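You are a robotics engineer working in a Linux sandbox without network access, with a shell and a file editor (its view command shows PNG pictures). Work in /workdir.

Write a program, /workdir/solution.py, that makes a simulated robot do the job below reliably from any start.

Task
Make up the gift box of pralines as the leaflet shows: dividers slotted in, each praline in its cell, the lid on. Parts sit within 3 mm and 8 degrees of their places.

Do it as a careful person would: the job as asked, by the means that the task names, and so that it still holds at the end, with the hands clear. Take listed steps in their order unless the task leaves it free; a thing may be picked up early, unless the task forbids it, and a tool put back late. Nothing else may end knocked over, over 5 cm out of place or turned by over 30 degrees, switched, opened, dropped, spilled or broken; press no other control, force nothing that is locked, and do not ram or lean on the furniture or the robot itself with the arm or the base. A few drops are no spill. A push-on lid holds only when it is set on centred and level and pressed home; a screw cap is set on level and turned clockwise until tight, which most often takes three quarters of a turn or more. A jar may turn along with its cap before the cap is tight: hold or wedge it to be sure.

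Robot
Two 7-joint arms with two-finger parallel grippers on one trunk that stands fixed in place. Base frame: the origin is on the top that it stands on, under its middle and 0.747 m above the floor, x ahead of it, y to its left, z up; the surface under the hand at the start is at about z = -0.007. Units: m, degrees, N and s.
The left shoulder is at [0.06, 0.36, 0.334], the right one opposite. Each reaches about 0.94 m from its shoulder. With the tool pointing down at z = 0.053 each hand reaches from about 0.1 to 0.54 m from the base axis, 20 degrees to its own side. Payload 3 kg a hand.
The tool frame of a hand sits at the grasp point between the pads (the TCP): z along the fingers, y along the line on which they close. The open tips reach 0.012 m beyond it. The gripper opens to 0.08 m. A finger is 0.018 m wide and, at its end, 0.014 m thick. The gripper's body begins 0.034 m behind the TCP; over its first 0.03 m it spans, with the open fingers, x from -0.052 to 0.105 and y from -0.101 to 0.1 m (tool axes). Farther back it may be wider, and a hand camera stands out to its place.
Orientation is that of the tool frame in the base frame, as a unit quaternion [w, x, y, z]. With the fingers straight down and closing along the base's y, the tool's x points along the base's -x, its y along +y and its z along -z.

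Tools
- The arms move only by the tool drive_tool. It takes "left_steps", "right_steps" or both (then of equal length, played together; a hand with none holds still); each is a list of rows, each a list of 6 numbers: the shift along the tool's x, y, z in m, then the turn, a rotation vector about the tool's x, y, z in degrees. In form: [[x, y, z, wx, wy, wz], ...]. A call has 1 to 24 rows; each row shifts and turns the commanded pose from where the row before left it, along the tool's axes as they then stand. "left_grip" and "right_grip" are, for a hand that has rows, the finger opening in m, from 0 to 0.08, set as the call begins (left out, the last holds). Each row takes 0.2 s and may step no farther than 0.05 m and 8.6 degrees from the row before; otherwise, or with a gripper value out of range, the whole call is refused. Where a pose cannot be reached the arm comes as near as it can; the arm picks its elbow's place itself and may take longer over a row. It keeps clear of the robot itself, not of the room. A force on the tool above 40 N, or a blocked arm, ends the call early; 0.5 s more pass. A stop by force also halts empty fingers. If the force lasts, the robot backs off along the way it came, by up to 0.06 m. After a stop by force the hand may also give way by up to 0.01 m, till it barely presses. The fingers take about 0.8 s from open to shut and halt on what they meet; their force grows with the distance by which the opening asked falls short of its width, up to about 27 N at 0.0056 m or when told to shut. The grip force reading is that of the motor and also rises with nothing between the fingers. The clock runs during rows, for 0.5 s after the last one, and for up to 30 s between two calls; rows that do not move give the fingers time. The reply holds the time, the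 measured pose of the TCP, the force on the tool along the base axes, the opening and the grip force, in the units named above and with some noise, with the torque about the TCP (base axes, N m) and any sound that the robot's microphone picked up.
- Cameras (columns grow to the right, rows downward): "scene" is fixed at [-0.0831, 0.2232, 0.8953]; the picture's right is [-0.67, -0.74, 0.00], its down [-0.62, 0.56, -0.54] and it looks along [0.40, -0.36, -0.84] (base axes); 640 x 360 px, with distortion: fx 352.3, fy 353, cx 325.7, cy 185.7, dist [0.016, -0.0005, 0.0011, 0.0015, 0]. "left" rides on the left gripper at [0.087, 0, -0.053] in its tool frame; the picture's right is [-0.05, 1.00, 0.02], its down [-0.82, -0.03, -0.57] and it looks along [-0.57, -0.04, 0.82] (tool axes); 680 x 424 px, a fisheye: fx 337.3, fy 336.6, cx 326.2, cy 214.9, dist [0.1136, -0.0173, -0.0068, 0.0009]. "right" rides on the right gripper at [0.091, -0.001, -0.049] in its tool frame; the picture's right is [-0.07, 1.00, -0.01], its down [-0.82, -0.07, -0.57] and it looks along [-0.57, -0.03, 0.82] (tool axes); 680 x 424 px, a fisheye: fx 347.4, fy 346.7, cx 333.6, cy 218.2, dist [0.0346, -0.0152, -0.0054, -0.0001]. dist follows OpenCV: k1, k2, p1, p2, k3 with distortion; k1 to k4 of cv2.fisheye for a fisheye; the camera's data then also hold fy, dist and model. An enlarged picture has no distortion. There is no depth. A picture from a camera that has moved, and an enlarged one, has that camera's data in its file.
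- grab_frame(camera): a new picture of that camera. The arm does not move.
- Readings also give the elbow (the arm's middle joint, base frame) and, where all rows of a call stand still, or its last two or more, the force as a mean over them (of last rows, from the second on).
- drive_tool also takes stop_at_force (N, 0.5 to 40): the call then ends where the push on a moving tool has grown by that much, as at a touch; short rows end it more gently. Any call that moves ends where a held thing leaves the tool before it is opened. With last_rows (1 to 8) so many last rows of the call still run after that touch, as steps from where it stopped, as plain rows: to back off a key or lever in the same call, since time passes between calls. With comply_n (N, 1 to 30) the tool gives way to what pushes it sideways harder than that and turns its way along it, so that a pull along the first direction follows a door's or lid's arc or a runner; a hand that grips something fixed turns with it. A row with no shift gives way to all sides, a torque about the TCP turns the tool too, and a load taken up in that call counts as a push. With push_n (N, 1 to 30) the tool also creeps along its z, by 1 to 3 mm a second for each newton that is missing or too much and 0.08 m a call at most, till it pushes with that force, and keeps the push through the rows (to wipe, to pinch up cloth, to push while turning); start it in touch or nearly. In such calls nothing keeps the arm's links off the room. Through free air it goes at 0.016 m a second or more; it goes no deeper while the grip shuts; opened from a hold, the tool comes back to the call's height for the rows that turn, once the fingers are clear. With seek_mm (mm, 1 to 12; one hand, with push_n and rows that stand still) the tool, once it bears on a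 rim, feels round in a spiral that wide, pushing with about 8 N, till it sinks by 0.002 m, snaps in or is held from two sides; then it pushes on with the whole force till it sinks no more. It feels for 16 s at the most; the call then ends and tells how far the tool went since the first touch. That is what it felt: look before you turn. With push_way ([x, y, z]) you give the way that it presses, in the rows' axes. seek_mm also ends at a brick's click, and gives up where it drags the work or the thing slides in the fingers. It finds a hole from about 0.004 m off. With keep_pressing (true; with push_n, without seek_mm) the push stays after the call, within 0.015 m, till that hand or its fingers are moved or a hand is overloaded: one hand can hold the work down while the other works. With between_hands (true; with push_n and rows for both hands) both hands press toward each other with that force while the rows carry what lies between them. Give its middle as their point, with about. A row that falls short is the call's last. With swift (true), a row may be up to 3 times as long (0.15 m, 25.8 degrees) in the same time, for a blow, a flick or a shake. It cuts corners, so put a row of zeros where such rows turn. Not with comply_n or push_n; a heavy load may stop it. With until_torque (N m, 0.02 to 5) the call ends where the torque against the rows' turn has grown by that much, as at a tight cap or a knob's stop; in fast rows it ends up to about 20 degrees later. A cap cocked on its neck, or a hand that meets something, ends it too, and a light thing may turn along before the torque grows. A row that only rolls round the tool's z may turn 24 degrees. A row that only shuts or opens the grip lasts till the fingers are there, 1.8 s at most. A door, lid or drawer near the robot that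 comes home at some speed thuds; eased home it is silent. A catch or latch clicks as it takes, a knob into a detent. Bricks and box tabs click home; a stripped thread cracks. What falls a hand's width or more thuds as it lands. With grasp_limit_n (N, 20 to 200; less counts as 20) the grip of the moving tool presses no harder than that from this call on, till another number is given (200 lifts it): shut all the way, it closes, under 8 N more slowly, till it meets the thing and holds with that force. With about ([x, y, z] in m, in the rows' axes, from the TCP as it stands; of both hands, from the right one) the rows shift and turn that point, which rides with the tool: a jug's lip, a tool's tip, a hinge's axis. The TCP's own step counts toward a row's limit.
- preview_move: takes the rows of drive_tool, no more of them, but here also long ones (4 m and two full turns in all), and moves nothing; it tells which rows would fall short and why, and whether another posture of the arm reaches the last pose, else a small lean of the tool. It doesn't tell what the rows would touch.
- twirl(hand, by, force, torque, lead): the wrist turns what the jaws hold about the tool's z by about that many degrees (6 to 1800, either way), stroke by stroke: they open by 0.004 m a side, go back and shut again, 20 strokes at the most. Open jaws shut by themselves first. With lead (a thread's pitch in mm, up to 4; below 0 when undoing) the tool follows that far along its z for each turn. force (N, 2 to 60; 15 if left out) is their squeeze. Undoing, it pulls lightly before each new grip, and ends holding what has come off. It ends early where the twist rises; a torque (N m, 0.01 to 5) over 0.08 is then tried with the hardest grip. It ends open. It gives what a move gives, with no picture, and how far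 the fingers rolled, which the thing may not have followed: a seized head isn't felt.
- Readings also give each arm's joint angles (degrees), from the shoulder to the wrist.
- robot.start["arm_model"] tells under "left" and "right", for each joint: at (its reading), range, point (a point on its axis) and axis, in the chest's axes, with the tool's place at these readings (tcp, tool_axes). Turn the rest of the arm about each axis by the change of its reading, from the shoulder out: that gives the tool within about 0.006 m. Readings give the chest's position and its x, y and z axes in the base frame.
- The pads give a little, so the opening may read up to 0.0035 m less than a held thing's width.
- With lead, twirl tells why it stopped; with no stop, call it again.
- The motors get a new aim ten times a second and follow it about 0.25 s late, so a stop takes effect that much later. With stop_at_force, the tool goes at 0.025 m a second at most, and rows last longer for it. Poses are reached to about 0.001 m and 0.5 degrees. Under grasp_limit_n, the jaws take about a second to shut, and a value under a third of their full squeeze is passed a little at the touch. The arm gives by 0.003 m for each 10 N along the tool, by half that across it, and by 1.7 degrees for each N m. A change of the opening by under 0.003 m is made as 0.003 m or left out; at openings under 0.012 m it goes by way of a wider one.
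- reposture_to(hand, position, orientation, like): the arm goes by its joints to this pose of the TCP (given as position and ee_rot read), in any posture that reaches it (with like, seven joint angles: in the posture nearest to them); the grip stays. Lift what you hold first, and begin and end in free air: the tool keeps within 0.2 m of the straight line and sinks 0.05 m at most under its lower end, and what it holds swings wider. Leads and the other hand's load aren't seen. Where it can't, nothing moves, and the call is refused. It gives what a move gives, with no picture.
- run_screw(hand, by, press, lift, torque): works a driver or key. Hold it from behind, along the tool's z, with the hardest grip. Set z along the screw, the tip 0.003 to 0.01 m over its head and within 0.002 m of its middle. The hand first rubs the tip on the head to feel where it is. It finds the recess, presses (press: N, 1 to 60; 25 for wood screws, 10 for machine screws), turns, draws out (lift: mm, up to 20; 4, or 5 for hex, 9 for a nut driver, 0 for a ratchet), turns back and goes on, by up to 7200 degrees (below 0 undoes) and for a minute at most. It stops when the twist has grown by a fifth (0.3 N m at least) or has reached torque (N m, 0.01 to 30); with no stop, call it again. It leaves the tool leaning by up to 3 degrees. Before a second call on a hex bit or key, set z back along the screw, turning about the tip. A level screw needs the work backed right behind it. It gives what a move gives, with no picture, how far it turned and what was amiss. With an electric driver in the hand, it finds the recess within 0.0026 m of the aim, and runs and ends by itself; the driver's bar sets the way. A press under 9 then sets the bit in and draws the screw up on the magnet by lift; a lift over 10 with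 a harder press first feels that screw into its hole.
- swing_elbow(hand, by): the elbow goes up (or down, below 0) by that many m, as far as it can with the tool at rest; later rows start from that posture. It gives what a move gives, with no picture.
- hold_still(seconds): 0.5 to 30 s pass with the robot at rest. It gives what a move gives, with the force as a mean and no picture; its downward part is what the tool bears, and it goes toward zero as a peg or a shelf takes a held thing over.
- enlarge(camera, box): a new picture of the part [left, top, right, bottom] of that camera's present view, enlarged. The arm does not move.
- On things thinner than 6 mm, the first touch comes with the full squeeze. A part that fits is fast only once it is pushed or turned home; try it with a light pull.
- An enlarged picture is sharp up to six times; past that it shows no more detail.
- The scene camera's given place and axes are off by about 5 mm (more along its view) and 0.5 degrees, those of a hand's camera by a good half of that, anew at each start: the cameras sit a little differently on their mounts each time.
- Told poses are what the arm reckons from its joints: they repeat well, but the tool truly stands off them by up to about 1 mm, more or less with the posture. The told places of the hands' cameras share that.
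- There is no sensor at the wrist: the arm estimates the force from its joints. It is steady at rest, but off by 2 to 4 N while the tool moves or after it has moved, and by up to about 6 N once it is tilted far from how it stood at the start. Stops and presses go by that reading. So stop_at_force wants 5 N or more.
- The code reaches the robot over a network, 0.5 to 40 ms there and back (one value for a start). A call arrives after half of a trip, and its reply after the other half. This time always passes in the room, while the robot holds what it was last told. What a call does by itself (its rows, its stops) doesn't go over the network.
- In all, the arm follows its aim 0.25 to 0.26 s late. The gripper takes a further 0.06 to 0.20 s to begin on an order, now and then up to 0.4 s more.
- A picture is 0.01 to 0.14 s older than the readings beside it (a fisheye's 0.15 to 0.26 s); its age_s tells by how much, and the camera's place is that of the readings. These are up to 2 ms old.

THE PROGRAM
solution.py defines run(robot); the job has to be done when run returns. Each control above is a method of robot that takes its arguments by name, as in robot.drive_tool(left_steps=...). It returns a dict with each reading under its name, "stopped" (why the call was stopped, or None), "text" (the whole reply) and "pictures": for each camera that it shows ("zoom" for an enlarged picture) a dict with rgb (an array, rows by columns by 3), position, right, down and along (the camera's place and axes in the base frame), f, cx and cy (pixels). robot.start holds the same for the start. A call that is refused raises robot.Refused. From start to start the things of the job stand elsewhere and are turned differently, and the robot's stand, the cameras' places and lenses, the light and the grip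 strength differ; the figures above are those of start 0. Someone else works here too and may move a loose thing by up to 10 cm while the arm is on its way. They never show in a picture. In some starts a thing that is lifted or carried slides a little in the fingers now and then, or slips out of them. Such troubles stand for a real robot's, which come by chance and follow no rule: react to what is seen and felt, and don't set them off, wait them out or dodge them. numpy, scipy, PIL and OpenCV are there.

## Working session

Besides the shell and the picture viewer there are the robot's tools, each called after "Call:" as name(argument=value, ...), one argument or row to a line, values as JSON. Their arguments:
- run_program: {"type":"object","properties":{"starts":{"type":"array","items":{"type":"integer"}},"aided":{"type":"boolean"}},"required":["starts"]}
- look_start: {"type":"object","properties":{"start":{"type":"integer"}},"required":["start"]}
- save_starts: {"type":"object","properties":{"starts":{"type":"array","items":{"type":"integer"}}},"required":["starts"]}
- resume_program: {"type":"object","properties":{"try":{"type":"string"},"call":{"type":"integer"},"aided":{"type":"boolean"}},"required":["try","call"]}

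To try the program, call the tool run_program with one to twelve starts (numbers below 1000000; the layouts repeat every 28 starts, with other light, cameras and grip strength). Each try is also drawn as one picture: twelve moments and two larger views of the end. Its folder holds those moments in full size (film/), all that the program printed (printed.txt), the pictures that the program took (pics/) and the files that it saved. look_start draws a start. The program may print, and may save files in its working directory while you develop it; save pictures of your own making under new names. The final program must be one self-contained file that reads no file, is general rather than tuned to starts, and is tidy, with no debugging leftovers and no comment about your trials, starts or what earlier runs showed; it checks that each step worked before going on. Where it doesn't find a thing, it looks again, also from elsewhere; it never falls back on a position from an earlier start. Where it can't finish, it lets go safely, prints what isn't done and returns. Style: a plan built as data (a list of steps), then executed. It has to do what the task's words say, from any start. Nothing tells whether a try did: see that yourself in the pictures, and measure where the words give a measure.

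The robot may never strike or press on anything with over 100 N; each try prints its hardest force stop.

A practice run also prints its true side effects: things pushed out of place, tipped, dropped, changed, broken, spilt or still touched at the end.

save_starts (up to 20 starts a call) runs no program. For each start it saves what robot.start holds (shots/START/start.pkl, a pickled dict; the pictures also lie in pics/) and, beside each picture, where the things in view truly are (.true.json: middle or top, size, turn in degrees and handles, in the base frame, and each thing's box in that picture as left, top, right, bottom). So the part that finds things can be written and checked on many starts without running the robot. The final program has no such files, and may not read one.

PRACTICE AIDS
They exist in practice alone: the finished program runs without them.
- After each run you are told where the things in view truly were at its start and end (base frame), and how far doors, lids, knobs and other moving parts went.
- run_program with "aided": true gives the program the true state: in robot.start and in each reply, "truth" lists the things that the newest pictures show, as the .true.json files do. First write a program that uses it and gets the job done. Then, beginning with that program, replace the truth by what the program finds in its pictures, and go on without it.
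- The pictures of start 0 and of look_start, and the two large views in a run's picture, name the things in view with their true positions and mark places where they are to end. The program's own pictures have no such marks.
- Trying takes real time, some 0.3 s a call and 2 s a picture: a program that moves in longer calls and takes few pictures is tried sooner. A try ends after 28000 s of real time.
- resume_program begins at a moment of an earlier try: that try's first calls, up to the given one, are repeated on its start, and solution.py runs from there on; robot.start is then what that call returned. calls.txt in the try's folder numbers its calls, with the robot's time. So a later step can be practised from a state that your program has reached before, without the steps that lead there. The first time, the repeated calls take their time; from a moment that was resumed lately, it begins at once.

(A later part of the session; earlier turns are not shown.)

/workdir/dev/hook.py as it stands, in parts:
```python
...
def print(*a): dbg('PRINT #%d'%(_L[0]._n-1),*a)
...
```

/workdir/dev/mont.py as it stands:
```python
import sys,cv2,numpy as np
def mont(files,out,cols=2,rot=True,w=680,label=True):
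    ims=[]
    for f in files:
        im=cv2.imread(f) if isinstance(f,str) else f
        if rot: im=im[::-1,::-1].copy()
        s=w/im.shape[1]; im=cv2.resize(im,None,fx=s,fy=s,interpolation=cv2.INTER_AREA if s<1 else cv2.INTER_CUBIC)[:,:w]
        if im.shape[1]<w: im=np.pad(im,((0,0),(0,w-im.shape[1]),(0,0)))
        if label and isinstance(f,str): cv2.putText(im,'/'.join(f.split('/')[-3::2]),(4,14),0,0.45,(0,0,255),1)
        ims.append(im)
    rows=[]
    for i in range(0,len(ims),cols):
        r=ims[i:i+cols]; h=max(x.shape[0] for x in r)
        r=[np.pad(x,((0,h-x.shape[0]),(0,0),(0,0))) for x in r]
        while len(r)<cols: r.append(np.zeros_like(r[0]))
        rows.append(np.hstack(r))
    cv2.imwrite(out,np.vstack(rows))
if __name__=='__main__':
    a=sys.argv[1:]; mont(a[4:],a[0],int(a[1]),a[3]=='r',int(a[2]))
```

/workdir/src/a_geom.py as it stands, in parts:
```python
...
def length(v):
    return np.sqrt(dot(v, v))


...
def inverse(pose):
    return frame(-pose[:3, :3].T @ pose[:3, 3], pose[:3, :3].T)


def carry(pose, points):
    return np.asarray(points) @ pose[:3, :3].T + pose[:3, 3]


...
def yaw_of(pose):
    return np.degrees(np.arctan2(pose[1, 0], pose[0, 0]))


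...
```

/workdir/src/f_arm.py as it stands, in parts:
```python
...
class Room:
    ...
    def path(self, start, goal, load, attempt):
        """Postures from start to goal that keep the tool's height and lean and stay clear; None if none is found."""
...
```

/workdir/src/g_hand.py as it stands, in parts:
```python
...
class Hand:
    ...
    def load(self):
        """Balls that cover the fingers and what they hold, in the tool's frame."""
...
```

Call:
run_program(
  starts=[32,46,36,41],
  aided=true,
)

```text
start 32: the program ran to its end; ended at 424 s after 322 calls; force stops 0; side effects: none; picture: runs/033_start32/film.png
truly, at the start (base frame, m): long praline box middle [0.279, 0.125, 0.008], turned -122.0 degrees; long gold divider middle [0.309, 0.434, 0.014], turned -87.0 degrees; short gold divider middle [0.231, 0.51, 0.014], turned -87.0 degrees; short gold divider middle [0.233, 0.47, 0.014], turned -87.0 degrees; short gold divider middle [0.235, 0.43, 0.014], turned -87.0 degrees; short gold divider middle [0.237, 0.391, 0.014], turned -87.0 degrees; short gold divider middle [0.239, 0.351, 0.014], turned -87.0 degrees; dark praline middle [0.311, -0.113, 0.017], turned -60.0 degrees; white praline middle [0.149, -0.143, 0.017], turned -121.0 degrees; cherry praline middle [0.219, -0.154, 0.017], turned 119.0 degrees; pistachio praline middle [0.282, -0.228, 0.017], turned 172.0 degrees; milk praline middle [0.185, -0.25, 0.017], turned -67.0 degrees; orange praline middle [0.272, -0.173, 0.017], turned 15.0 degrees; dark praline middle [0.195, -0.192, 0.017], turned 65.0 degrees; white praline middle [0.138, -0.26, 0.017], turned -72.0 degrees; cherry praline middle [0.237, -0.298, 0.017], turned 141.0 degrees
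truly, at the end (base frame, m): long praline box middle [0.271, 0.129, 0.008], turned -123.0 degrees; long gold divider middle [0.271, 0.129, 0.01], turned 57.0 degrees; short gold divider middle [0.226, 0.059, 0.01], turned -122.0 degrees; short gold divider middle [0.316, 0.199, 0.01], turned -123.0 degrees; short gold divider middle [0.249, 0.094, 0.01], turned -122.0 degrees; short gold divider middle [0.294, 0.164, 0.01], turned -123.0 degrees; short gold divider middle [0.272, 0.129, 0.01], turned -123.0 degrees; dark praline middle [0.311, -0.113, 0.017], turned -60.0 degrees; white praline middle [0.285, 0.192, 0.017], turned -149.0 degrees; cherry praline middle [0.219, -0.154, 0.017], turned 119.0 degrees; pistachio praline middle [0.282, -0.228, 0.017], turned 172.0 degrees; milk praline middle [0.185, -0.25, 0.017], turned -67.0 degrees; orange praline middle [0.272, -0.173, 0.017], turned 15.0 degrees; dark praline middle [0.195, -0.192, 0.017], turned 65.0 degrees; white praline middle [0.138, -0.26, 0.017], turned -72.0 degrees; cherry praline middle [0.237, -0.298, 0.017], turned 141.0 degrees

start 46: the program ran to its end; ended at 1369 s after 1177 calls; force stops 0; side effects: none; picture: runs/033_start46/film.png
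truly, at the start (base frame, m): long praline box middle [0.181, -0.101, 0.001], turned -2.0 degrees; long gold divider middle [0.23, 0.172, 0.007], turned -88.0 degrees; short gold divider middle [0.155, 0.209, 0.007], turned -88.0 degrees; short gold divider middle [0.157, 0.17, 0.007], turned -88.0 degrees; short gold divider middle [0.158, 0.131, 0.007], turned -88.0 degrees; short gold divider middle [0.16, 0.092, 0.007], turned -88.0 degrees; dark praline middle [0.403, -0.231, 0.009], turned 1.0 degrees; white praline middle [0.331, -0.294, 0.009], turned -51.0 degrees; cherry praline middle [0.444, -0.403, 0.009], turned 36.0 degrees; pistachio praline middle [0.35, -0.231, 0.009], turned -126.0 degrees; milk praline middle [0.465, -0.364, 0.009], turned 1.0 degrees; orange praline middle [0.372, -0.311, 0.009], turned -172.0 degrees; dark praline middle [0.451, -0.317, 0.009], turned 6.0 degrees; white praline middle [0.333, -0.348, 0.009], turned 3.0 degrees; cherry praline middle [0.414, -0.351, 0.009], turned 138.0 degrees; pistachio praline middle [0.316, -0.437, 0.009], turned 3.0 degrees
truly, at the end (base frame, m): long praline box middle [0.18, -0.101, 0.001], turned -3.0 degrees; long gold divider middle [0.18, -0.101, 0.003], turned -3.0 degrees; short gold divider middle [0.18, -0.101, 0.003], turned -3.0 degrees; short gold divider middle [0.139, -0.099, 0.003], turned 177.0 degrees; short gold divider middle [0.221, -0.103, 0.003], turned -3.0 degrees; short gold divider middle [0.098, -0.097, 0.003], turned -3.0 degrees; short gold divider middle [0.262, -0.105, 0.003], turned 177.0 degrees; dark praline middle [0.077, -0.116, 0.009], turned 122.0 degrees; white praline middle [0.118, -0.119, 0.009], turned -49.0 degrees; cherry praline middle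 [0.444, -0.403, 0.009], turned 36.0 degrees; pistachio praline middle [0.202, -0.121, 0.009], turned -143.0 degrees; milk praline middle [0.465, -0.364, 0.009], turned 1.0 degrees; orange praline middle [0.372, -0.311, 0.009], turned -172.0 degrees; dark praline middle [0.284, -0.087, 0.009], turned 38.0 degrees; white praline middle [0.244, -0.082, 0.009], turned -14.0 degrees; cherry praline middle [0.161, -0.121, 0.009], turned 121.0 degrees

start 36: the program ran to its end; ended at 738 s after 637 calls; force stops 0; side effects: none; picture: runs/033_start36/film.png
truly, at the start (base frame, m): long praline box middle [0.174, 0.151, 0.001], turned -10.0 degrees; long gold divider middle [0.319, 0.376, 0.006], turned -90.0 degrees; short gold divider middle [0.246, 0.455, 0.006], turned -90.0 degrees; short gold divider middle [0.246, 0.416, 0.006], turned -90.0 degrees; short gold divider middle [0.246, 0.377, 0.006], turned -90.0 degrees; short gold divider middle [0.245, 0.338, 0.006], turned -90.0 degrees; short gold divider middle [0.245, 0.299, 0.006], turned -90.0 degrees; dark praline middle [0.35, -0.006, 0.009], turned 7.0 degrees; white praline middle [0.332, -0.197, 0.009], turned -11.0 degrees; cherry praline middle [0.399, -0.176, 0.009], turned -3.0 degrees; pistachio praline middle [0.375, -0.05, 0.009], turned 59.0 degrees; milk praline middle [0.287, -0.184, 0.009], turned -119.0 degrees; orange praline middle [0.241, -0.016, 0.009], turned 39.0 degrees; dark praline middle [0.385, -0.096, 0.009], turned -79.0 degrees; white praline middle [0.299, 0.008, 0.009], turned 145.0 degrees; cherry praline middle [0.261, -0.094, 0.009], turned 142.0 degrees
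truly, at the end (base frame, m): long praline box middle [0.173, 0.15, 0.001], turned -9.0 degrees; long gold divider middle [0.172, 0.15, 0.002], turned -9.0 degrees; short gold divider middle [0.254, 0.138, 0.002], turned 171.0 degrees; short gold divider middle [0.213, 0.144, 0.002], turned 171.0 degrees; white praline middle [0.239, 0.163, 0.009], turned 16.0 degrees; pistachio praline middle [0.188, 0.126, 0.009], turned 94.0 degrees; orange praline middle [0.272, 0.113, 0.009], turned 34.0 degrees; dark praline middle [0.277, 0.154, 0.009], turned -93.0 degrees; cherry praline middle [0.198, 0.166, 0.009], turned 98.0 degrees; milk praline middle [0.231, 0.12, 0.009], turned 101.0 degrees; blue box lid middle [0.172, 0.151, 0.023], turned 171.0 degrees; steel praline tray middle [0.313, -0.097, -0.004], turned -73.0 degrees; divider rack middle [0.265, 0.376, -0.002], turned -90.0 degrees; praline box leaflet middle [0.574, -0.139, 0.123], turned -100.0 degrees

start 41: the program ran to its end; ended at 1036 s after 817 calls; force stops 0; side effects: none; picture: runs/033_start41/film.png
truly, at the start (base frame, m): long praline box middle [0.218, 0.16, 0.007], turned -48.0 degrees; long gold divider middle [0.465, 0.434, 0.012], turned -100.0 degrees; short gold divider middle [0.41, 0.519, 0.012], turned -100.0 degrees; short gold divider middle [0.403, 0.483, 0.012], turned -100.0 degrees; short gold divider middle [0.397, 0.446, 0.012], turned -100.0 degrees; short gold divider middle [0.39, 0.41, 0.012], turned -100.0 degrees; short gold divider middle [0.384, 0.374, 0.012], turned -100.0 degrees; dark praline middle [0.174, -0.203, 0.015], turned -36.0 degrees; white praline middle [0.063, -0.163, 0.015], turned 123.0 degrees; cherry praline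 middle [0.147, -0.237, 0.015], turned -123.0 degrees; pistachio praline middle [0.238, -0.074, 0.015], turned -16.0 degrees; milk praline middle [0.105, -0.166, 0.015], turned -7.0 degrees; orange praline middle [0.084, -0.086, 0.015], turned -137.0 degrees; dark praline middle [0.14, -0.127, 0.015], turned -37.0 degrees; white praline middle [0.167, -0.075, 0.015], turned -155.0 degrees; cherry praline middle [0.049, -0.214, 0.015], turned 20.0 degrees
truly, at the end (base frame, m): long praline box middle [0.248, 0.146, 0.007], turned -47.0 degrees; long gold divider middle [0.248, 0.146, 0.009], turned 133.0 degrees; short gold divider middle [0.3, 0.089, 0.009], turned 133.0 degrees; dark praline middle [0.328, 0.089, 0.015], turned -19.0 degrees; blue box lid middle [0.248, 0.146, 0.028], turned -47.0 degrees; steel praline tray middle [0.136, -0.143, 0.003], turned -116.0 degrees; praline box leaflet middle [0.413, -0.153, 0.13], turned -121.0 degrees; divider rack middle [0.415, 0.443, 0.005], turned -100.0 degrees
```

```bash
cd /workdir; for r in runs/033_*; do echo == $r; grep -E '^(!!|PRINT|END|Trace)' $r/dbg.txt | cut -c1-130 | head -24; done | head -c 6000; cat dev/judge.py; python dev/judge.py 033 | head -c 2500
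```

```text
== runs/033_start32
!! #247 pick: the left hand did not get to its place
PRINT #247 Setback with the white: the left hand did not get to its place.
!! #266 pick: the right hand did not get to its place
PRINT #266 Setback with the white: the right hand did not get to its place.
!! #305 pick: the right hand did not get to its place
PRINT #305 Setback with the white: the right hand did not get to its place.
!! #308 recover: the right hand did not get to its place
PRINT #308 Setback with the white: the right hand did not get to its place.
!! #311 recover: the right hand did not get to its place
PRINT #311 Setback with the white: the right hand did not get to its place.
!! #314 recover: the right hand did not get to its place
PRINT #314 Setback with the white: the right hand did not get to its place.
PRINT #314 Stopped, as the white could not be put in its place. Not done: white, dark, dark, pistachio, pistachio, cherry, cherry,
END cpu 68
== runs/033_start36
!! #244 check: the white does not sit in its place
PRINT #244 Setback with the white: the white does not sit in its place.
!! #318 pick: stopped in row 6 (right hand): the held thing left the tool; the commanded pose is now the measured one
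PRINT #318 Setback with the dark: stopped in row 6 (right hand): the held thing left the tool; the commanded pose is now the measu
!! #543 check: the milk does not sit in its place
PRINT #543 Setback with the milk: the milk does not sit in its place.
END cpu 83
== runs/033_start41
!! shifted 0.025
!! #300 choose: no hand reaches both a white and its place
!! #300 pick: no hand reaches both a white and its place
PRINT #300 Setback with the white: no hand reaches both a white and its place.
!! #411 check: the dark does not sit in its place
PRINT #411 Setback with the dark: the dark does not sit in its place.
!! #553 check: the cherry does not sit in its place
PRINT #553 Setback with the cherry: the cherry does not sit in its place.
!! #679 check: the milk does not sit in its place
PRINT #679 Setback with the milk: the milk does not sit in its place.
!! #763 place: stopped (right hand): the held thing left the tool; the commanded pose is now the measured one
PRINT #763 Setback with the lid: stopped (right hand): the held thing left the tool; the commanded pose is now the measured one.
END cpu 168
== runs/033_start46
!! #350 pick: stopped in row 1 (right hand): the held thing left the tool; the commanded pose is now the measured one
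PRINT #350 Setback with the dark: stopped in row 1 (right hand): the held thing left the tool; the commanded pose is now the measu
!! #478 check: the cherry does not sit in its place
PRINT #478 Setback with the cherry: the cherry does not sit in its place.
!! #624 pick: the cherry is not where it was
PRINT #624 Setback with the cherry: the cherry is not where it was.
!! #764 pick: the fingers met something over the cherry
PRINT #764 Setback with the cherry: the fingers met something over the cherry.
!! #880 pick: the cherry is not where it was
PRINT #880 Setback with the cherry: the cherry is not where it was.
!! #1023 pick: the cherry is not where it was
PRINT #1023 Setback with the cherry: the cherry is not where it was.
!! #1169 pick: the cherry is not where it was
PRINT #1169 Setback with the cherry: the cherry is not where it was.
PRINT #1169 Stopped, as the cherry could not be put in its place. Not done: cherry, cherry, orange, orange, milk, milk, lid.
END cpu 259
"""judge.py run : last true place of every part relative to the box (aided runs)"""
from lib import *
for run in sorted(glob.glob('runs/'+sys.argv[1]+'*')):
    L,P=load(run); last={}; s=None
    plan=make_plan()
    for n,name,kw,r in L:
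        tr=r.get('truth') or []
        b=[t for t in tr if 'praline box' in t['name']]
        if b: box=b[0]; s=max(box['size'])/.2612
        if not tr or s is None: continue
        B=flat(*box['centre'][:2],box['centre'][2]-box['size'][2]/2,box['yaw'])
        if not b and not any('lid' in t['name'] for t in tr): continue
        for t in tr:
            p=carry(inverse(B),t['centre'])
            for k,st in enumerate(plan):
                if st.name.split()[0] in t['name'] and t is not box and 'praline box' not in t['name'] and (b or st.name=='lid'):
                    d=p-np.array(st.seat[:3])*s-[0,0,t['size'][2]/2]
                    if length(d[:2])<.019: last[k]=(n,d*1e3,t.get('tilt',0),(t['yaw']-box['yaw']+45)%90-45)
    print(run[5:],'scale %.3f'%s,[l.split()[1] for l in open(run+'/dbg.txt') if l.startswith('scale')],' '.join((plan[k].name[:2]+('%.1f'%length(last[k][1][:2])+('z%.0f'%last[k][1][2] if abs(last[k][1][2])>1.4 or k==18 else '')+('t%d'%last[k][2] if last[k][2] else '') if k in last else ':NONE')) for k in range(19)))
033_start32 scale 1.045 ['1.0425'] lo0.0 sh0.6 sh0.6 sh0.2 sh0.8 sh1.0 wh:NONE wh2.8 da:NONE da:NONE pi:NONE pi:NONE ch:NONE ch:NONE or:NONE or:NONE mi:NONE mi:NONE li:NONE
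033_start36 scale 1.030 ['1.0283'] lo1.0 sh0.6 sh1.0 sh0.6 sh0.8 sh1.0 wh2.9 wh2.4 da1.0 da1.0 pi:NONE pi2.2 ch1.8 ch4.6 or:NONE or0.7 mi1.0 mi0.2 li1.4z-0
033_start41 scale 0.972 ['0.9697'] lo0.0 sh0.1 sh1.1 sh0.7 sh0.7 sh0.0 wh2.1 wh3.0 da1.0 da1.7 pi:NONE pi1.8 ch2.1 ch1.8 or1.7 or:NONE mi2.4 mi:NONE li0.0z0
033_start46 scale 1.026 ['1.0285'] lo0.0 sh0.3 sh0.3 sh0.1 sh0.1 sh0.0 wh2.3 wh0.9 da1.2 da0.6 pi:NONE pi3.0 ch:NONE ch2.6 or:NONE or:NONE mi:NONE mi:NONE li:NONE
```

```bash
cd /workdir; cat > dev/j2.py <<'E'
"""j2.py run: for each praline check: what the program measured, and the truth then and at the end (box frame)"""
from lib import *
for run in sorted(glob.glob('runs/'+sys.argv[1]+'*')):
    L,P=load(run); F=[]
    with open(run+'/fits.pkl','rb') as f:
        try:
            while 1: F.append(pickle.load(f))
        except EOFError: pass
    print(run); box=None
    for n,who,pose,scale,slack,fit,cam,tool,op,marks in F:
        if who=='see_box': box=fit[0]
        if who!='check': continue
        tr=L[n][3].get('truth') or []
        c=[t for t in tr if 'praline' in t['name'] and 'box' not in t['name'] and 'tray' not in t['name'] and length(np.array(t['centre'][:2])-pose[:2,3])<.012]
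        b=[t for t in tr if t['name'].endswith('praline box')]
        if not c or not b: continue
        c=c[0]; b=b[0]
        off=(inverse(pose)@fit[0])[:3,3]*1e3
        print(n,c['name'][:4],'meas',off.round(1),'sc %.2f'%fit[2],'| true-fit praline',((np.array(c['centre'])-carry(fit[0],(0,0,.0129*scale)))*1e3).round(1),'box',((np.array(b['centre'])-carry(box,(0,0,.0086*scale)))*1e3).round(1),'%.1f'%((b['yaw']-yaw_of(box)+90)%180-90))
E
python dev/j2.py 033_start36 | head -c 2500; python - <<'E'
import sys; sys.path.insert(0,'/workdir/dev')
from lib import *
L,P=load('runs/033_start36')
print([t for t in L[244][3]['truth']][:3])
E
```

```text
runs/033_start36
244 whit meas [-4.1 -0.1 -0.2] sc 0.88 | true-fit praline [ 0.2 -1.2  0.9] box [ 0.1 -0.4  0.7] 0.0
284 whit meas [0.4 0.  0.4] sc 0.81 | true-fit praline [ 0.5 -1.   0.6] box [-5.   0.4  1. ] 0.1
307 whit meas [-0.9 -1.3 -0.2] sc 0.86 | true-fit praline [ 0.4 -0.6  0.7] box [-0.3 -1.   0.7] 0.1
366 dark meas [-1.1  0.3  0.2] sc 0.77 | true-fit praline [ 0.6 -0.8  1. ] box [-0.2 -0.4  1.1] 0.1
388 dark meas [-0.4  0.5 -0.3] sc 0.78 | true-fit praline [-0.  -0.1  0.6] box [0.1 0.5 0.3] 0.1
409 pist meas [ 1.2  0.7 -0.4] sc 0.77 | true-fit praline [-0.4  0.1  0.6] box [0.3 0.  0.3] 0.0
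456 cher meas [-0.7  0.2  0.1] sc 0.60 | true-fit praline [ 0.8 -0.7  1.2] box [-4.1 -0.2  1.2] 0.0
478 cher meas [-1.1  0.4 -0.3] sc 0.72 | true-fit praline [-0.2 -0.6  0.4] box [-0.6 -0.1  0.3] 0.1
498 oran meas [-0.8  0.3  0.4] sc 0.88 | true-fit praline [-0.3 -1.   0.5] box [-0.3 -1.2  1.1] 0.2
606 milk meas [ 0.3 -0.7 -0.3] sc 0.78 | true-fit praline [ 0.5 -0.7 -0.2] box [ 0.7 -1.  -0.2] -0.0
[{'name': 'long praline box', 'centre': [0.178, 0.154, 0.001], 'size': [0.269, 0.105, 0.018], 'yaw': -9.0, 'tilt': 0, 'foot_top_z': [-0.008, 0.009]}, {'name': 'long gold divider', 'centre': [0.178, 0.154, 0.002], 'size': [0.253, 0.003, 0.014], 'yaw': -9.0, 'tilt': 0, 'foot_top_z': [-0.004, 0.009]}, {'name': 'short gold divider', 'centre': [0.259, 0.141, 0.002], 'size': [0.003, 0.089, 0.014], 'yaw': 171.0, 'tilt': 0, 'foot_top_z': [-0.005, 0.009]}]
```

```bash
cd /workdir; cat > dev/j3.py <<'E'
"""j3.py run: see_box fit errors along/across the box (mm) and true box motion"""
from lib import *
def fits(run):
    F=[]
    with open(run+'/fits.pkl','rb') as f:
        try:
            while 1: F.append(pickle.load(f))
        except EOFError: pass
    return F
if __name__=='__main__':
  for run in sorted(glob.glob('runs/'+sys.argv[1]+'*')):
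    L,P=load(run); out=[]; last=None; mv=[]; N=0
    for n,who,pose,scale,slack,fit,cam,tool,op,marks in fits(run):
        b=[t for t in L[n][3].get('truth') or [] if t['name'].endswith('praline box')]
        if who!='see_box' or not b: continue
        N+=1
        e=carry(inverse(fit[0]),b[0]['centre'])[:2]*1e3; c=np.array(b[0]['centre'][:2])*1e3
        if length(e)>1.8: out.append('%d:(%.1f,%.1f)s%.2f'%(n,*e,fit[2]))
        if last is not None and length(c-last)>1.5: mv.append('%d:%s'%(n,(c-last).round().astype(int)))
        last=c
    print(run,N,'bad:',' '.join(out),'\n   moved:',' '.join(mv))
E
python dev/j3.py 033 | head -c 3500
```

```text
runs/033_start32 23 bad:  
   moved: 82:[-2 -3] 168:[-2  2]
runs/033_start36 62 bad: 240:(3.5,0.3)s0.80 280:(3.9,0.3)s0.81 284:(5.0,0.4)s0.77 450:(2.8,0.5)s0.83 452:(3.6,1.1)s0.82 456:(4.1,0.8)s0.83 
   moved: 69:[ 3 -1] 192:[1 2] 284:[-3 -2]
runs/033_start41 67 bad: 442:(-0.1,1.9)s0.83 
   moved: 101:[ 20 -21] 136:[2 0] 270:[2 2] 300:[ 0 -2] 496:[ 0 -2] 745:[0 4]
runs/033_start46 39 bad: 478:(1.6,0.9)s0.70 
   moved: 85:[2 0] 422:[-2  3] 448:[-3  4]
```

```bash
cd /workdir; cat dev/ov.py; cat dev/pics.py; python dev/ov.py 033_start36 2 680 0 0 680 424 280 284 452 456
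```

```text
"""ov.py run cols width x0 y0 x1 y1 calls... : crops with the logged fits drawn -> v/a.png"""
from lib import *
def fits_of(run):
    F=[]
    with open(run+'/fits.pkl','rb') as f:
        while True:
            try: F.append(pickle.load(f))
            except EOFError: return F
def shot_of(B,e): p=B[max(k for k in B if k<=e[0])]; rgb(p); return Shot(p,e[7],inverse(e[7])@e[6],e[8])
def opened(name):
    run=glob.glob('runs/'+name+('*' if len(name)<4 else ''))[0]; L,P=load(run); return L,{p['n']:p for p in P.values()},fits_of(run)
def sheet(ims,cols):
    while len(ims)%cols: ims.append(ims[0]*0)
    cv2.imwrite('v/a.png',np.vstack([np.hstack(ims[i:i+cols]) for i in range(0,len(ims),cols)]))
def cut(s,fits,w,x0,y0,x1,y1,text=''):
    k=w/(x1-x0); im=overlay(s,fits,k,False)[int(y0*k):int(y0*k)+int((y1-y0)*k),int(x0*k):int(x0*k)+w]
    return label(im[::-1,::-1].copy(),text)
if __name__=='__main__':
    L,B,F=opened(sys.argv[1]); cols,w,x0,y0,x1,y1=map(int,sys.argv[2:8])
    sheet([cut(shot_of(B,[e for e in F if e[0]==n][0]),[e[9] for e in F if e[0]==n],w,x0,y0,x1,y1,n) for n in [min((e[0] for e in F),key=lambda k:abs(k-int(a))) for a in sys.argv[8:]]],cols)
def around(s,fits,p,half,w,text=''):
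    u,v=np.clip(s.pixels(np.asarray(p)).astype(int),half,[680-half,424-half]); return cv2.resize(cut(s,fits,w,u-half,v-half,u+half,v+half,text),(w,w))
"""pics.py run cols width x0 y0 x1 y1 calls... : crops of the pictures of these calls -> v/a.png"""
from lib import *
run=glob.glob('runs/'+sys.argv[1]+'*')[0]; cols,w,x0,y0,x1,y1=map(int,sys.argv[2:8])
L,P=load(run); B={p['n']:p for p in P.values()}
ims=[]
for n in map(int,sys.argv[8:]):
    p=B[max(k for k in B if k<=n)] if n>=0 else B[sorted(B)[n]]
    im=rgb(p)[...,::-1]
    if p['cam']!='scene': im=im[y0:y1,x0:x1][::-1,::-1]
    ims.append(label(cv2.resize(im,(w,w*(y1-y0)//(x1-x0)),interpolation=cv2.INTER_AREA if w<x1-x0 else cv2.INTER_CUBIC),p['n']))
while len(ims)%cols: ims.append(ims[0]*0)
cv2.imwrite('v/a.png',np.vstack([np.hstack(ims[i:i+cols]) for i in range(0,len(ims),cols)]))
```

View /workdir/v/a.png

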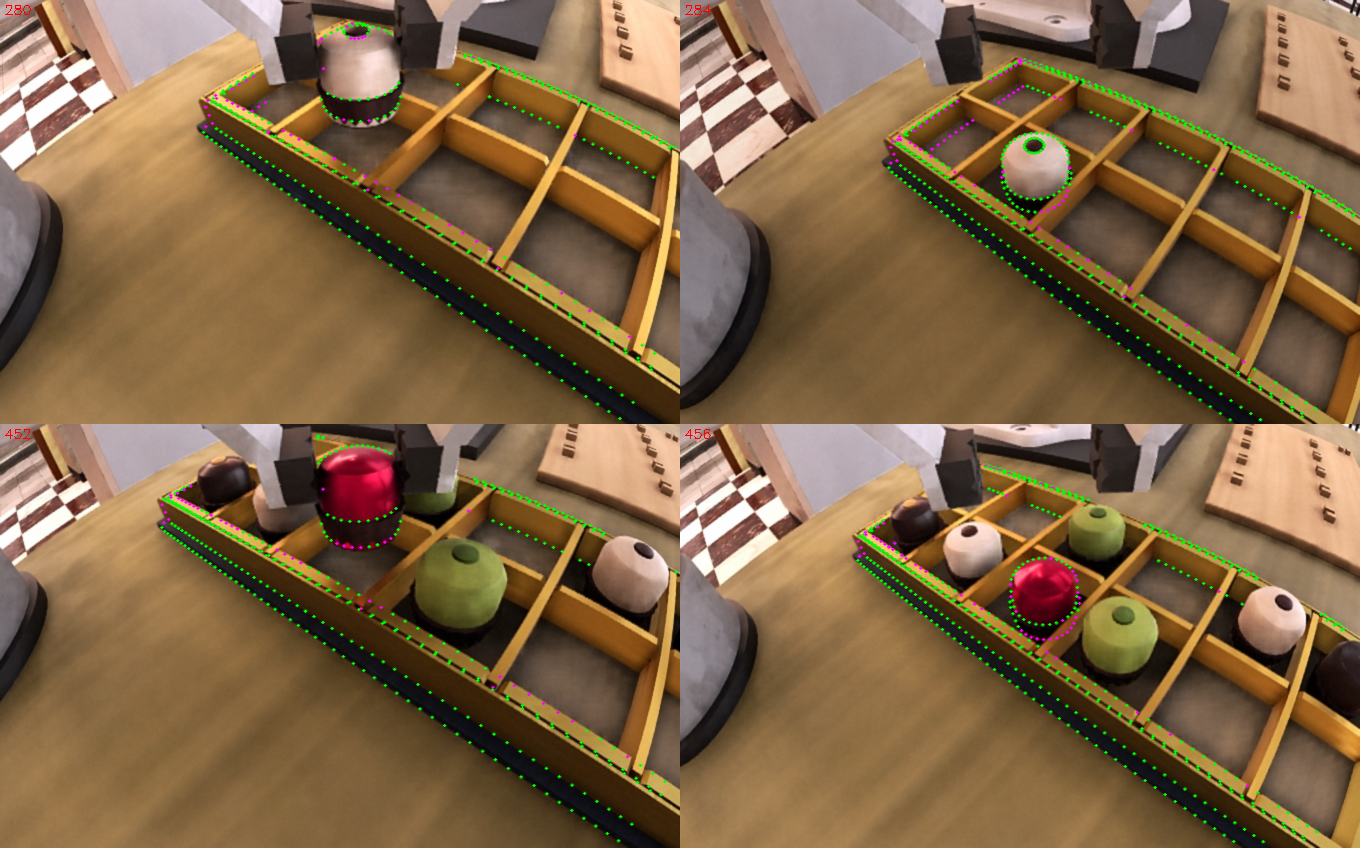

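```bash
cd /workdir; for s in 41 46 32; do python dev/j2.py 033_start$s | cut -c1-100; done | head -c 3000; cat dev/calls.py; python dev/calls.py 033_start46 414 423 | cut -c1-200
```

```text
runs/033_start41
300 whit meas [ 0.8  1.2 -0.3] sc 0.89 | true-fit praline [-0.4  0.5  0.4] box [ 0.3 -0.4 -0.3] 0.1
345 whit meas [ 1.   0.9 -0.2] sc 0.77 | true-fit praline [ 0.1 -0.1 -0.1] box [-0.4 -0.4 -0.7] 0.1
377 dark meas [ 1.   0.9 -0.3] sc 0.69 | true-fit praline [-0.6 -0.1 -0.3] box [-0.2 -0.1 -1. ] 0.1
411 dark meas [ 1.8 -2.9 -1.9] sc 0.70 | true-fit praline [-0.1  3.7  3.2] box [ 0.1 -0.8  1.1] 0.1
448 dark meas [-0.2 -0.4 -0.2] sc 0.72 | true-fit praline [-0.6  0.7  0.7] box [-0.9 -0.9  0.3] 0.0
470 pist meas [ 1.3 -0.3 -0.3] sc 0.84 | true-fit praline [-0.1 -0.1  0.5] box [ 0.2 -0.3 -0.1] -0.0
522 cher meas [ 1.3 -0.1 -0.1] sc 0.77 | true-fit praline [-1.  -0.2  1.6] box [-0.2 -0.2  1.1] -0.1
553 cher meas [-2.5 -1.2 -1.3] sc 0.75 | true-fit praline [2.1 0.1 2.9] box [-0.9  0.   1.1] 0.1
599 cher meas [ 0.1  1.1 -0.5] sc 0.65 | true-fit praline [1.3 0.1 0.7] box [-0.1 -0.5 -0.1] -0.1
655 oran meas [1.  0.8 0. ] sc 0.73 | true-fit praline [-0.4  0.3 -0.5] box [ 0.4 -0.4 -0.9] -0.0
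745 milk meas [ 0.   1.6 -0.3] sc 0.73 | true-fit praline [-0.2 -0.1 -0.1] box [ 0.3  0.8 -0.7] 0.2
runs/033_start46
275 whit meas [-0.5  0.3  0.3] sc 0.74 | true-fit praline [-1.5 -0.3  0.2] box [-1.5 -0.6  0.7] -0.6
298 whit meas [-0.9 -1.3 -0. ] sc 0.76 | true-fit praline [ 0.  -0.6  0.5] box [-0.4 -0.4  0.7] -0.6
333 dark meas [-0.3 -0.7 -0.3] sc 0.74 | true-fit praline [-0.5 -1.5  1.5] box [-0.9 -0.   0.8] -0.1
394 dark meas [-0.6  0.8 -0.2] sc 0.68 | true-fit praline [-0.6  0.5  0.3] box [-0.4  1.2  0.1] -0.2
422 pist meas [-1.6 -0.9 -0.3] sc 0.76 | true-fit praline [-0.4 -1.1  0.2] box [-1.  -0.7 -0. ] -0.7
478 cher meas [-3.4  3.5 -0.8] sc 0.44 | true-fit praline [-2.6  1.5  1.7] box [-1.6 -0.9  1.2] -0.7
runs/033_start32
242 whit meas [-1.6  1.2 -0.1] sc 0.77 | true-fit praline [-0.1 -0.2  0.5] box [ 0.3  0.1 -0.6] -0.3
"""calls.py run first last : short print of calls"""
from lib import *
run=glob.glob('runs/'+sys.argv[1]+'*')[0]; a,b=int(sys.argv[2]),int(sys.argv[3])
L,P=load(run)
for n,name,kw,r in L:
    if not a<=n<=b: continue
    if 'refused' in r: print(n,name,'REFUSED',r['refused'][:150]); continue
    if 'left_position' not in r: print(n,name,kw.get('camera')); continue
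    s=kw.get('hand') or ('left' if 'left_steps' in kw else 'right')
    rows=np.array(kw.get(s+'_steps',np.zeros((0,6))))
    T=toolpose(r,s)
    print(n,name[:5],s[0],len(rows),(rows.sum(0)*[1e3,1e3,1e3,1,1,1]).round(1) if len(rows) else '',{k[-5:]:round(v,4) for k,v in kw.items() if isinstance(v,(int,float))},'->',(T[:3,3]*1e3).round(1),'F',np.round(r[s+'_force'],0),'o',r[s+'_opening'],(r['stopped'] or '')[:60], np.round(r[s+'_joint angles']) if len(sys.argv)>4 else '')
414 repos l 0  {} -> [ 193.8 -127.9   68.6] F [-0.  2.  0.] o 0.0246  
415 drive l 2 [ 7.7  3.6  1.4 -0.  -0.1 -0.1] {} -> [ 202.1 -125.8   66.9] F [-0.  2.  0.] o 0.0246  
416 grab_frame left
417 drive l 4 [ 0.6 -0.6 24.7  0.   2.1 -0.6] {} -> [ 202.8 -124.4   42.3] F [-0.  3.  0.] o 0.0246  
418 grab_frame left
419 drive l 13 [-1.   0.2 20.5  0.1  0.8  0.1] {'force': 7} -> [ 203.2 -124.4   22.5] F [-1.  3.  1.] o 0.0244  
420 drive l 1 [0. 0. 0. 0. 0. 0.] {'_grip': 0.0344} -> [ 203.5 -124.6   22.4] F [0. 3. 3.] o 0.0345  
421 drive l 6 [  2.5  -0.1 -44.9   0.    0.    0. ] {} -> [ 202.9 -124.5   66.6] F [-1.  2.  0.] o 0.0345  
422 grab_frame left
423 repos l 0  {} -> [499.5 107.1 181.1] F [0. 2. 0.] o 0.0345  
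```

```bash
cd /workdir; python dev/calls.py 033_start36 313 322 | cut -c1-170; python dev/calls.py 033_start46 345 353 | cut -c1-170;  python dev/calls.py 033_start41 758 766 | cut -c1-170; python - <<'E'
import sys; sys.path.insert(0,'/workdir/dev')
from lib import *
for r,a,b in (('36',314,321),('46',346,353)):
    L,P=load('runs/033_start'+r); print([L[n][3].get('right_finger_force') for n in range(a,b)])
E
```

```text
313 drive r 3 [ 4.5 -0.7 25.6 -0.   0.  -0. ] {} -> [349.7  -5.7  42.5] F [0. 0. 1.] o 0.0342  
314 grab_frame right
315 drive r 5 [ 3.4 -0.1 19.7 -0.   0.  -0. ] {'force': 7} -> [350.2  -6.1  22.9] F [-1.  0.  1.] o 0.0342  
316 drive r 1 [0. 0. 0. 0. 0. 0.] {'_grip': 0.0263} -> [350.2  -6.1  22.9] F [-2.  0.  1.] o 0.0262  
317 drive r 1 [0. 0. 0. 0. 0. 0.] {'_grip': 0.0238} -> [350.3  -6.1  22.9] F [-1.  0.  1.] o 0.0239  
318 drive r 6 [ -7.8   0.  -44.3   0.    0.    0. ] {} -> [349.3  -5.7  67.7] F [-1.  0. -2.] o 0.0239 stopped in row 6 (right hand): the held thing left the tool; 
319 hold_ r 0  {'conds': 0.5} -> [349.3  -5.6  67.6] F [-1.  0. -2.] o 0.0239  
320 drive r 6 [ -7.7  -0.  -44.3   0.    0.    0. ] {} -> [349.6  -6.2 112.9] F [ 0.  0. -1.] o 0.0239  
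321 repos r 0  {} -> [366.  105.3  85.3] F [-1. -1. -1.] o 0.0239  
322 repos r 0  {} -> [375.5 162.8  68.8] F [-0.  0. -0.] o 0.0239  
345 drive r 3 [-1.6 -1.7 26.5  0.   0.   0. ] {} -> [ 452.5 -316.5   41.5] F [ 0.  1. -1.] o 0.0341  
346 grab_frame right
347 drive r 5 [-0.2 -0.2 19.8  0.   0.   0. ] {'force': 7} -> [ 452.6 -316.3   21.7] F [ 1.  1. -2.] o 0.0341  
348 drive r 1 [0. 0. 0. 0. 0. 0.] {'_grip': 0.0263} -> [ 452.6 -316.3   21.6] F [ 1.  1. -2.] o 0.0262  
349 drive r 1 [0. 0. 0. 0. 0. 0.] {'_grip': 0.0238} -> [ 452.6 -316.3   21.6] F [ 1.  1. -1.] o 0.024  
350 drive r 6 [  0.   0. -45.   0.   0.   0.] {} -> [ 452.3 -316.3   28.6] F [ 1.  1. -2.] o 0.024 stopped in row 1 (right hand): the held thing left the tool; 
351 hold_ r 0  {'conds': 0.5} -> [ 452.3 -316.4   28.4] F [ 1.  1. -3.] o 0.024  
352 drive r 6 [ -0.1  -0.2 -45.    0.    0.    0. ] {} -> [ 452.1 -316.3   73. ] F [ 1.  2. -0.] o 0.024  
353 repos r 0  {} -> [ 451.1 -268.4   78.9] F [-0.  1. -1.] o 0.024  
758 grab_frame right
759 drive r 6 [ 0.2  0.4 20.2  0.   0.   0. ] {'force': 7} -> [578.5 238.9  47.3] F [-1.  1.  2.] o 0.0436  
760 drive r 1 [0. 0. 0. 0. 0. 0.] {'_grip': 0.0} -> [578.6 238.9  47.3] F [-1.  1.  2.] o 0.0212  
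761 drive r 6 [  0.   0. -45.   0.   0.   0.] {} -> [578.4 238.7  92. ] F [-1.  1. -0.] o 0.0212  
762 grab_frame right
763 repos r 0  {} -> [480.2 235.9  94.9] F [-2.  1. -2.] o 0.0 stopped (right hand): the held thing left the tool; the comm 
764 hold_ r 0  {'conds': 0.5} -> [481.3 234.9  94.4] F [-1.  1. -2.] o 0.0  
765 drive r 1 [0. 0. 0. 0. 0. 0.] {'_grip': 0.01} -> [481.3 235.   94.4] F [-1.  1. -2.] o 0.01  
766 drive r 6 [ -0.9  -0.3 -45.    0.    0.    0. ] {} -> [481.1 235.8 139.6] F [ 1.  2. -2.] o 0.01  
[None, 0.1, 0.0, 3.8, 3.3, 3.2, 3.3]
[None, 0.0, 0.0, 3.3, 3.4, 3.1, 3.1]
```

```bash
cd /workdir; awk '/#47[0-9]/{f=1} f{print} /#765/{exit}' runs/033_start46/dbg.txt | cut -c1-140 | head -44; python dev/ov.py 033_start46 3 450 180 170 480 424 474 478 624 760 762 880
```

```text
#471 put_in  cpu 71
   #472 see_held [ 1.6 -0.2 -1.5  0.  -1.1  0. ] score 0.79 share 0.59
   #472 see_box p [178.1 -95.7  -8.9] yaw 177.71 tilt [0.15 0.09] s 1.0285 score 0.71 share 0.69
   #474 see_held [ 1.5 -0.2 -1.4  0.  -1.4  0. ] score 0.76 share 0.59
   #474 see_box p [177.8 -95.8  -9.1] yaw 177.66 tilt [ 0.02 -0.02] s 1.0285 score 0.77 share 0.48
#478 check cherry cpu 71
   #478 see_box p [178.5 -96.1  -9. ] yaw 177.73 tilt [ 0.29 -0.  ] s 1.0285 score 0.70 share 0.71
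   #478 check [-3.4  3.5 -0.8 -0.  -0.  -0. ] score 0.44 share 1.00
!! #478 check: the cherry does not sit in its place
PRINT #478 Setback with the cherry: the cherry does not sit in its place.
#479 recover cherry cpu 71
#482 find_stray cherry cpu 71
   #498 find_stray p [  -6.2 -264.5    2.2] yaw -103.59 tilt [  0.26 -54.81] s 1.0285 score 0.22 share 1.00
   #498 find_stray p [ -13.3 -264.5    2.5] yaw -97.64 tilt [  0.47 -54.66] s 1.0285 score 0.18 share 1.00
   #498 find_stray p [  -7.6 -263.     5. ] yaw -90.95 tilt [  4.15 -52.24] s 1.0285 score 0.10 share 1.00
   #498 find_stray p [  -5.  -264.8    3.5] yaw -81.81 tilt [-56.06 -11.79] s 1.0285 score 0.07 share 1.00
   #518 find_stray p [238.4 -59.9  -1.9] yaw -67.77 tilt [ 2.16 54.66] s 1.0285 score 0.47 share 0.40
   #518 find_stray p [244.5 -60.   -1.2] yaw -67.37 tilt [ 2.56 54.83] s 1.0285 score 0.41 share 0.39
   #518 find_stray p [235.7 -66.7  11.3] yaw -62.64 tilt [-33.9   34.43] s 1.0285 score 0.23 share 0.44
   #518 find_stray p [248.3 -59.6  -0.7] yaw -81.86 tilt [57.16  3.63] s 1.0285 score 0.16 share 0.38
   #533 find_stray p [595.  495.9   6.6] yaw 25.45 tilt [-54.19  -8.19] s 1.0285 score 0.12 share 1.00
   #533 find_stray p [594.9 498.8   7.1] yaw 43.85 tilt [-52.07  23.73] s 1.0285 score 0.09 share 1.00
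   #533 find_stray p [599.4 496.4  -0.5] yaw 7.37 tilt [-51.6  -24.71] s 1.0285 score 0.13 share 1.00
   #533 find_stray p [593.3 495.7  10. ] yaw 1.65 tilt [-0.05 57.29] s 1.0285 score 0.14 share 1.00
   #550 find_stray p [ 155.1 -117.4   14.3] yaw -167.58 tilt [47.17  9.13] s 1.0285 score 0.22 share 1.00
   #550 find_stray p [ 156.5 -118.3    8. ] yaw 171.12 tilt [ 44.75 -23.61] s 1.0285 score 0.27 share 0.97
   #550 find_stray p [ 154.9 -118.9   13.9] yaw -159.92 tilt [41.78 16.93] s 1.0285 score 0.22 share 1.00
   #550 find_stray p [ 158.  -115.6   11.5] yaw 131.66 tilt [ -3.28 -52.58] s 1.0285 score 0.28 share 0.99
   #565 find_stray p [751.2  88.8  -8.8] yaw -116.41 tilt [ 7.59 52.25] s 1.0285 score 0.14 share 1.00
   #565 find_stray p [751.1  88.4  -8. ] yaw -106.86 tilt [13.03 43.41] s 1.0285 score 0.13 share 1.00
   #565 find_stray p [750.1  93.5  -6. ] yaw -129.20 tilt [-3.97 56.3 ] s 1.0285 score 0.19 share 1.00
   #565 find_stray p [753.5  90.5  -1.3] yaw -111.61 tilt [55.86  0.61] s 1.0285 score 0.13 share 1.00
   #585 find_stray p [ 156.8 -118.8   13. ] yaw 177.19 tilt [ -4.17 -20.46] s 1.0285 score 0.28 share 0.96
   #585 find_stray p [ 158.1 -117.8    9.7] yaw 178.86 tilt [-2.22 14.91] s 1.0285 score 0.33 share 0.86
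   #585 find_stray p [ 157.1 -116.6    9.6] yaw -176.83 tilt [ -3.61 -19.74] s 1.0285 score 0.27 share 0.93
   #585 find_stray p [ 158.9 -120.3    8.9] yaw 175.58 tilt [-6.09 51.12] s 1.0285 score 0.29 share 0.86
   #598 find_stray p [521.6 562.7  18.5] yaw 65.20 tilt [17.11 47.57] s 1.0285 score 0.11 share 1.00
   #598 find_stray p [523.1 562.3  14.9] yaw 67.44 tilt [26.09 45.23] s 1.0285 score 0.09 share 1.00
   #598 find_stray p [529.2 561.5  19.3] yaw 56.26 tilt [-11.68  51.73] s 1.0285 score 0.10 share 1.00
   #598 find_stray p [525.4 560.8  14.8] yaw 62.08 tilt [ 54.38 -17.29] s 1.0285 score 0.10 share 1.00
   #614 find_stray p [ 158.2 -117.7    9.7] yaw 135.96 tilt [-2.31 -3.2 ] s 1.0285 score 0.52 share 0.92
   #614 find_stray p [ 158.  -117.4    9.4] yaw 132.91 tilt [ 1.72 -6.21] s 1.0285 score 0.41 share 0.93
   #614 find_stray p [ 158.3 -117.1    9.8] yaw 132.96 tilt [-20.   -31.37] s 1.0285 score 0.32 share 0.90
   #614 find_stray p [ 157.5 -118.5   13. ] yaw 132.26 tilt [43.18 37.16] s 1.0285 score 0.30 share 0.94
```

View /workdir/v/a.png

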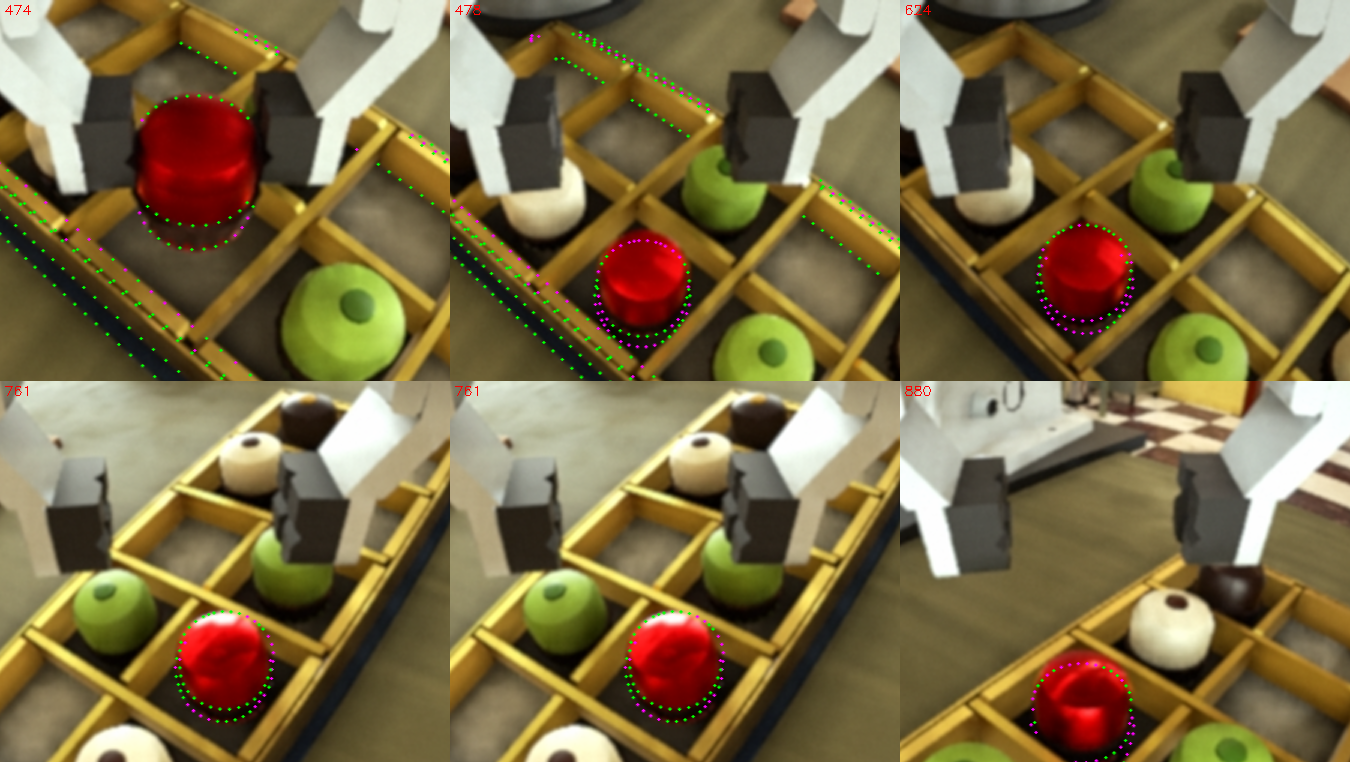

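```bash
cd /workdir; awk '/^#243/{f=1} f{print}' runs/033_start32/dbg.txt | cut -c1-140 | grep -v PRINT | head -24;  python dev/calls.py 033_start32 245 248 j | cut -c1-170; python dev/calls.py 033_start32 263 267 j | cut -c1-170; python dev/calls.py 033_start32 302 308 j | cut -c1-170; grep -E '^scale' runs/033_start41/dbg.txt | cut -c100-; python dev/pics.py 033_start32 2 640 0 0 680 424 -1 -2
```

```text
#243 pick white cpu 40
#243 choose white cpu 40
    left [ 0.1379 -0.259   0.0052] lean 50 [ 16.  74.  64. 104. -20.  48.  87.]
!! #247 pick: the left hand did not get to its place
#248 recover white cpu 46
#251 find_pralines  cpu 46
#256 pick white cpu 48
#256 choose white cpu 48
    right [ 0.1377 -0.2624  0.0041] lean 50 [-55. -33.  93. 168.  42.  78. -23.]
!! #266 pick: the right hand did not get to its place
#267 recover white cpu 55
#270 find_pralines  cpu 55
#292 pick white cpu 62
#292 choose white cpu 62
    right [ 0.1373 -0.2619  0.0043] lean -26 [  46.   20.  -16.  158. -160.  -30.  -10.]
!! #305 pick: the right hand did not get to its place
#306 recover white cpu 68
!! #308 recover: the right hand did not get to its place
#309 recover white cpu 68
!! #311 recover: the right hand did not get to its place
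#312 recover white cpu 68
!! #314 recover: the right hand did not get to its place
END cpu 68
245 repos l 0  {} -> [ 176.4 -137.4   79.2] F [-1.  1.  0.] o 0.0346  [ 17.  43.  51. 123.   2.  48.  59.]
246 reposture_to REFUSED it found no way there; nothing moved
247 drive l 9 [  29.4 -123.5   25.     9.3   10.9   -9.7] {} -> [ 140.7 -248.8   81. ] F [-1. -0.  1.] o 0.0346  [ 27.  56.  50. 106.  10.  46.  67.]
248 hold_ r 0  {'conds': 0.5} -> [ 397.5 -595.5  360.3] F [0. 2. 0.] o 0.0799  [-33. -25.  -1. 140.  -1.  65. -34.]
263 repos r 0  {} -> [ 260.4 -294.8  147.2] F [-1. -2.  1.] o 0.0346  [-50. -32.  72. 162.  30.  76. -24.]
264 reposture_to REFUSED it found no way there; nothing moved
265 drive r 7 [ 31.7  27.4 101.6  -0.4  11.7   2.5] {} -> [ 165.2 -284.6   96.8] F [ 0. -1.  0.] o 0.0346  [-54. -23.  88. 169.  35.  72. -17.]
266 drive r 3 [-4.4 26.6 26.3  0.3 -0.4  0.1] {} -> [ 164.5 -284.1   96.9] F [ 0. -1. -0.] o 0.0346  [-54. -23.  88. 169.  35.  72. -17.]
267 hold_ r 0  {'conds': 0.5} -> [ 164.5 -284.1   96.9] F [ 0. -1. -0.] o 0.0346  [-54. -23.  88. 169.  35.  72. -17.]
302 repos r 0  {} -> [ 204.  -177.8  103. ] F [ 0. -1.  2.] o 0.0353  [  34.    8.  -15.  163. -127.  -25.   -4.]
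303 repos r 0  {} -> [ 164.5 -227.7   80.1] F [ 1. -1.  0.] o 0.0353  [  40.   14.  -14.  160. -150.  -26.   -8.]
304 reposture_to REFUSED it found no way there; nothing moved
305 drive r 7 [-26.3  34.9  12.2  -8.2  -8.1 -13.9] {} -> [ 148.7 -252.    77.3] F [-1. -2.  1.] o 0.0353  [  43.   18.  -14.  159. -157.  -28.   -9.]
306 hold_ r 0  {'conds': 0.5} -> [ 148.8 -253.    77.4] F [-1. -2.  1.] o 0.0353  [  43.   18.  -14.  159. -157.  -28.   -9.]
307 drive r 1 [0. 0. 0. 0. 0. 0.] {'_grip': 0.0453} -> [ 148.8 -253.    77.4] F [-1. -2.  0.] o 0.0454  [  43.   18.  -14.  159. -157.  -28.   -9.]
308 drive r 6 [-17.8  -0.7 -41.3   0.    0.    0. ] {} -> [ 148.1 -252.8  108.3] F [ 1. -2. -1.] o 0.0454  [  40.   11.   -8.  160. -164.  -33.    0.]
 score 0.72 share 0.77 ['lo', 'sh', 'sh', 'sh', 'sh', 'sh', 'li', 'pi', 'da', 'or', 'pi', 'mi', 'ch', 'wh', 'da', 'ch', 'mi']
```

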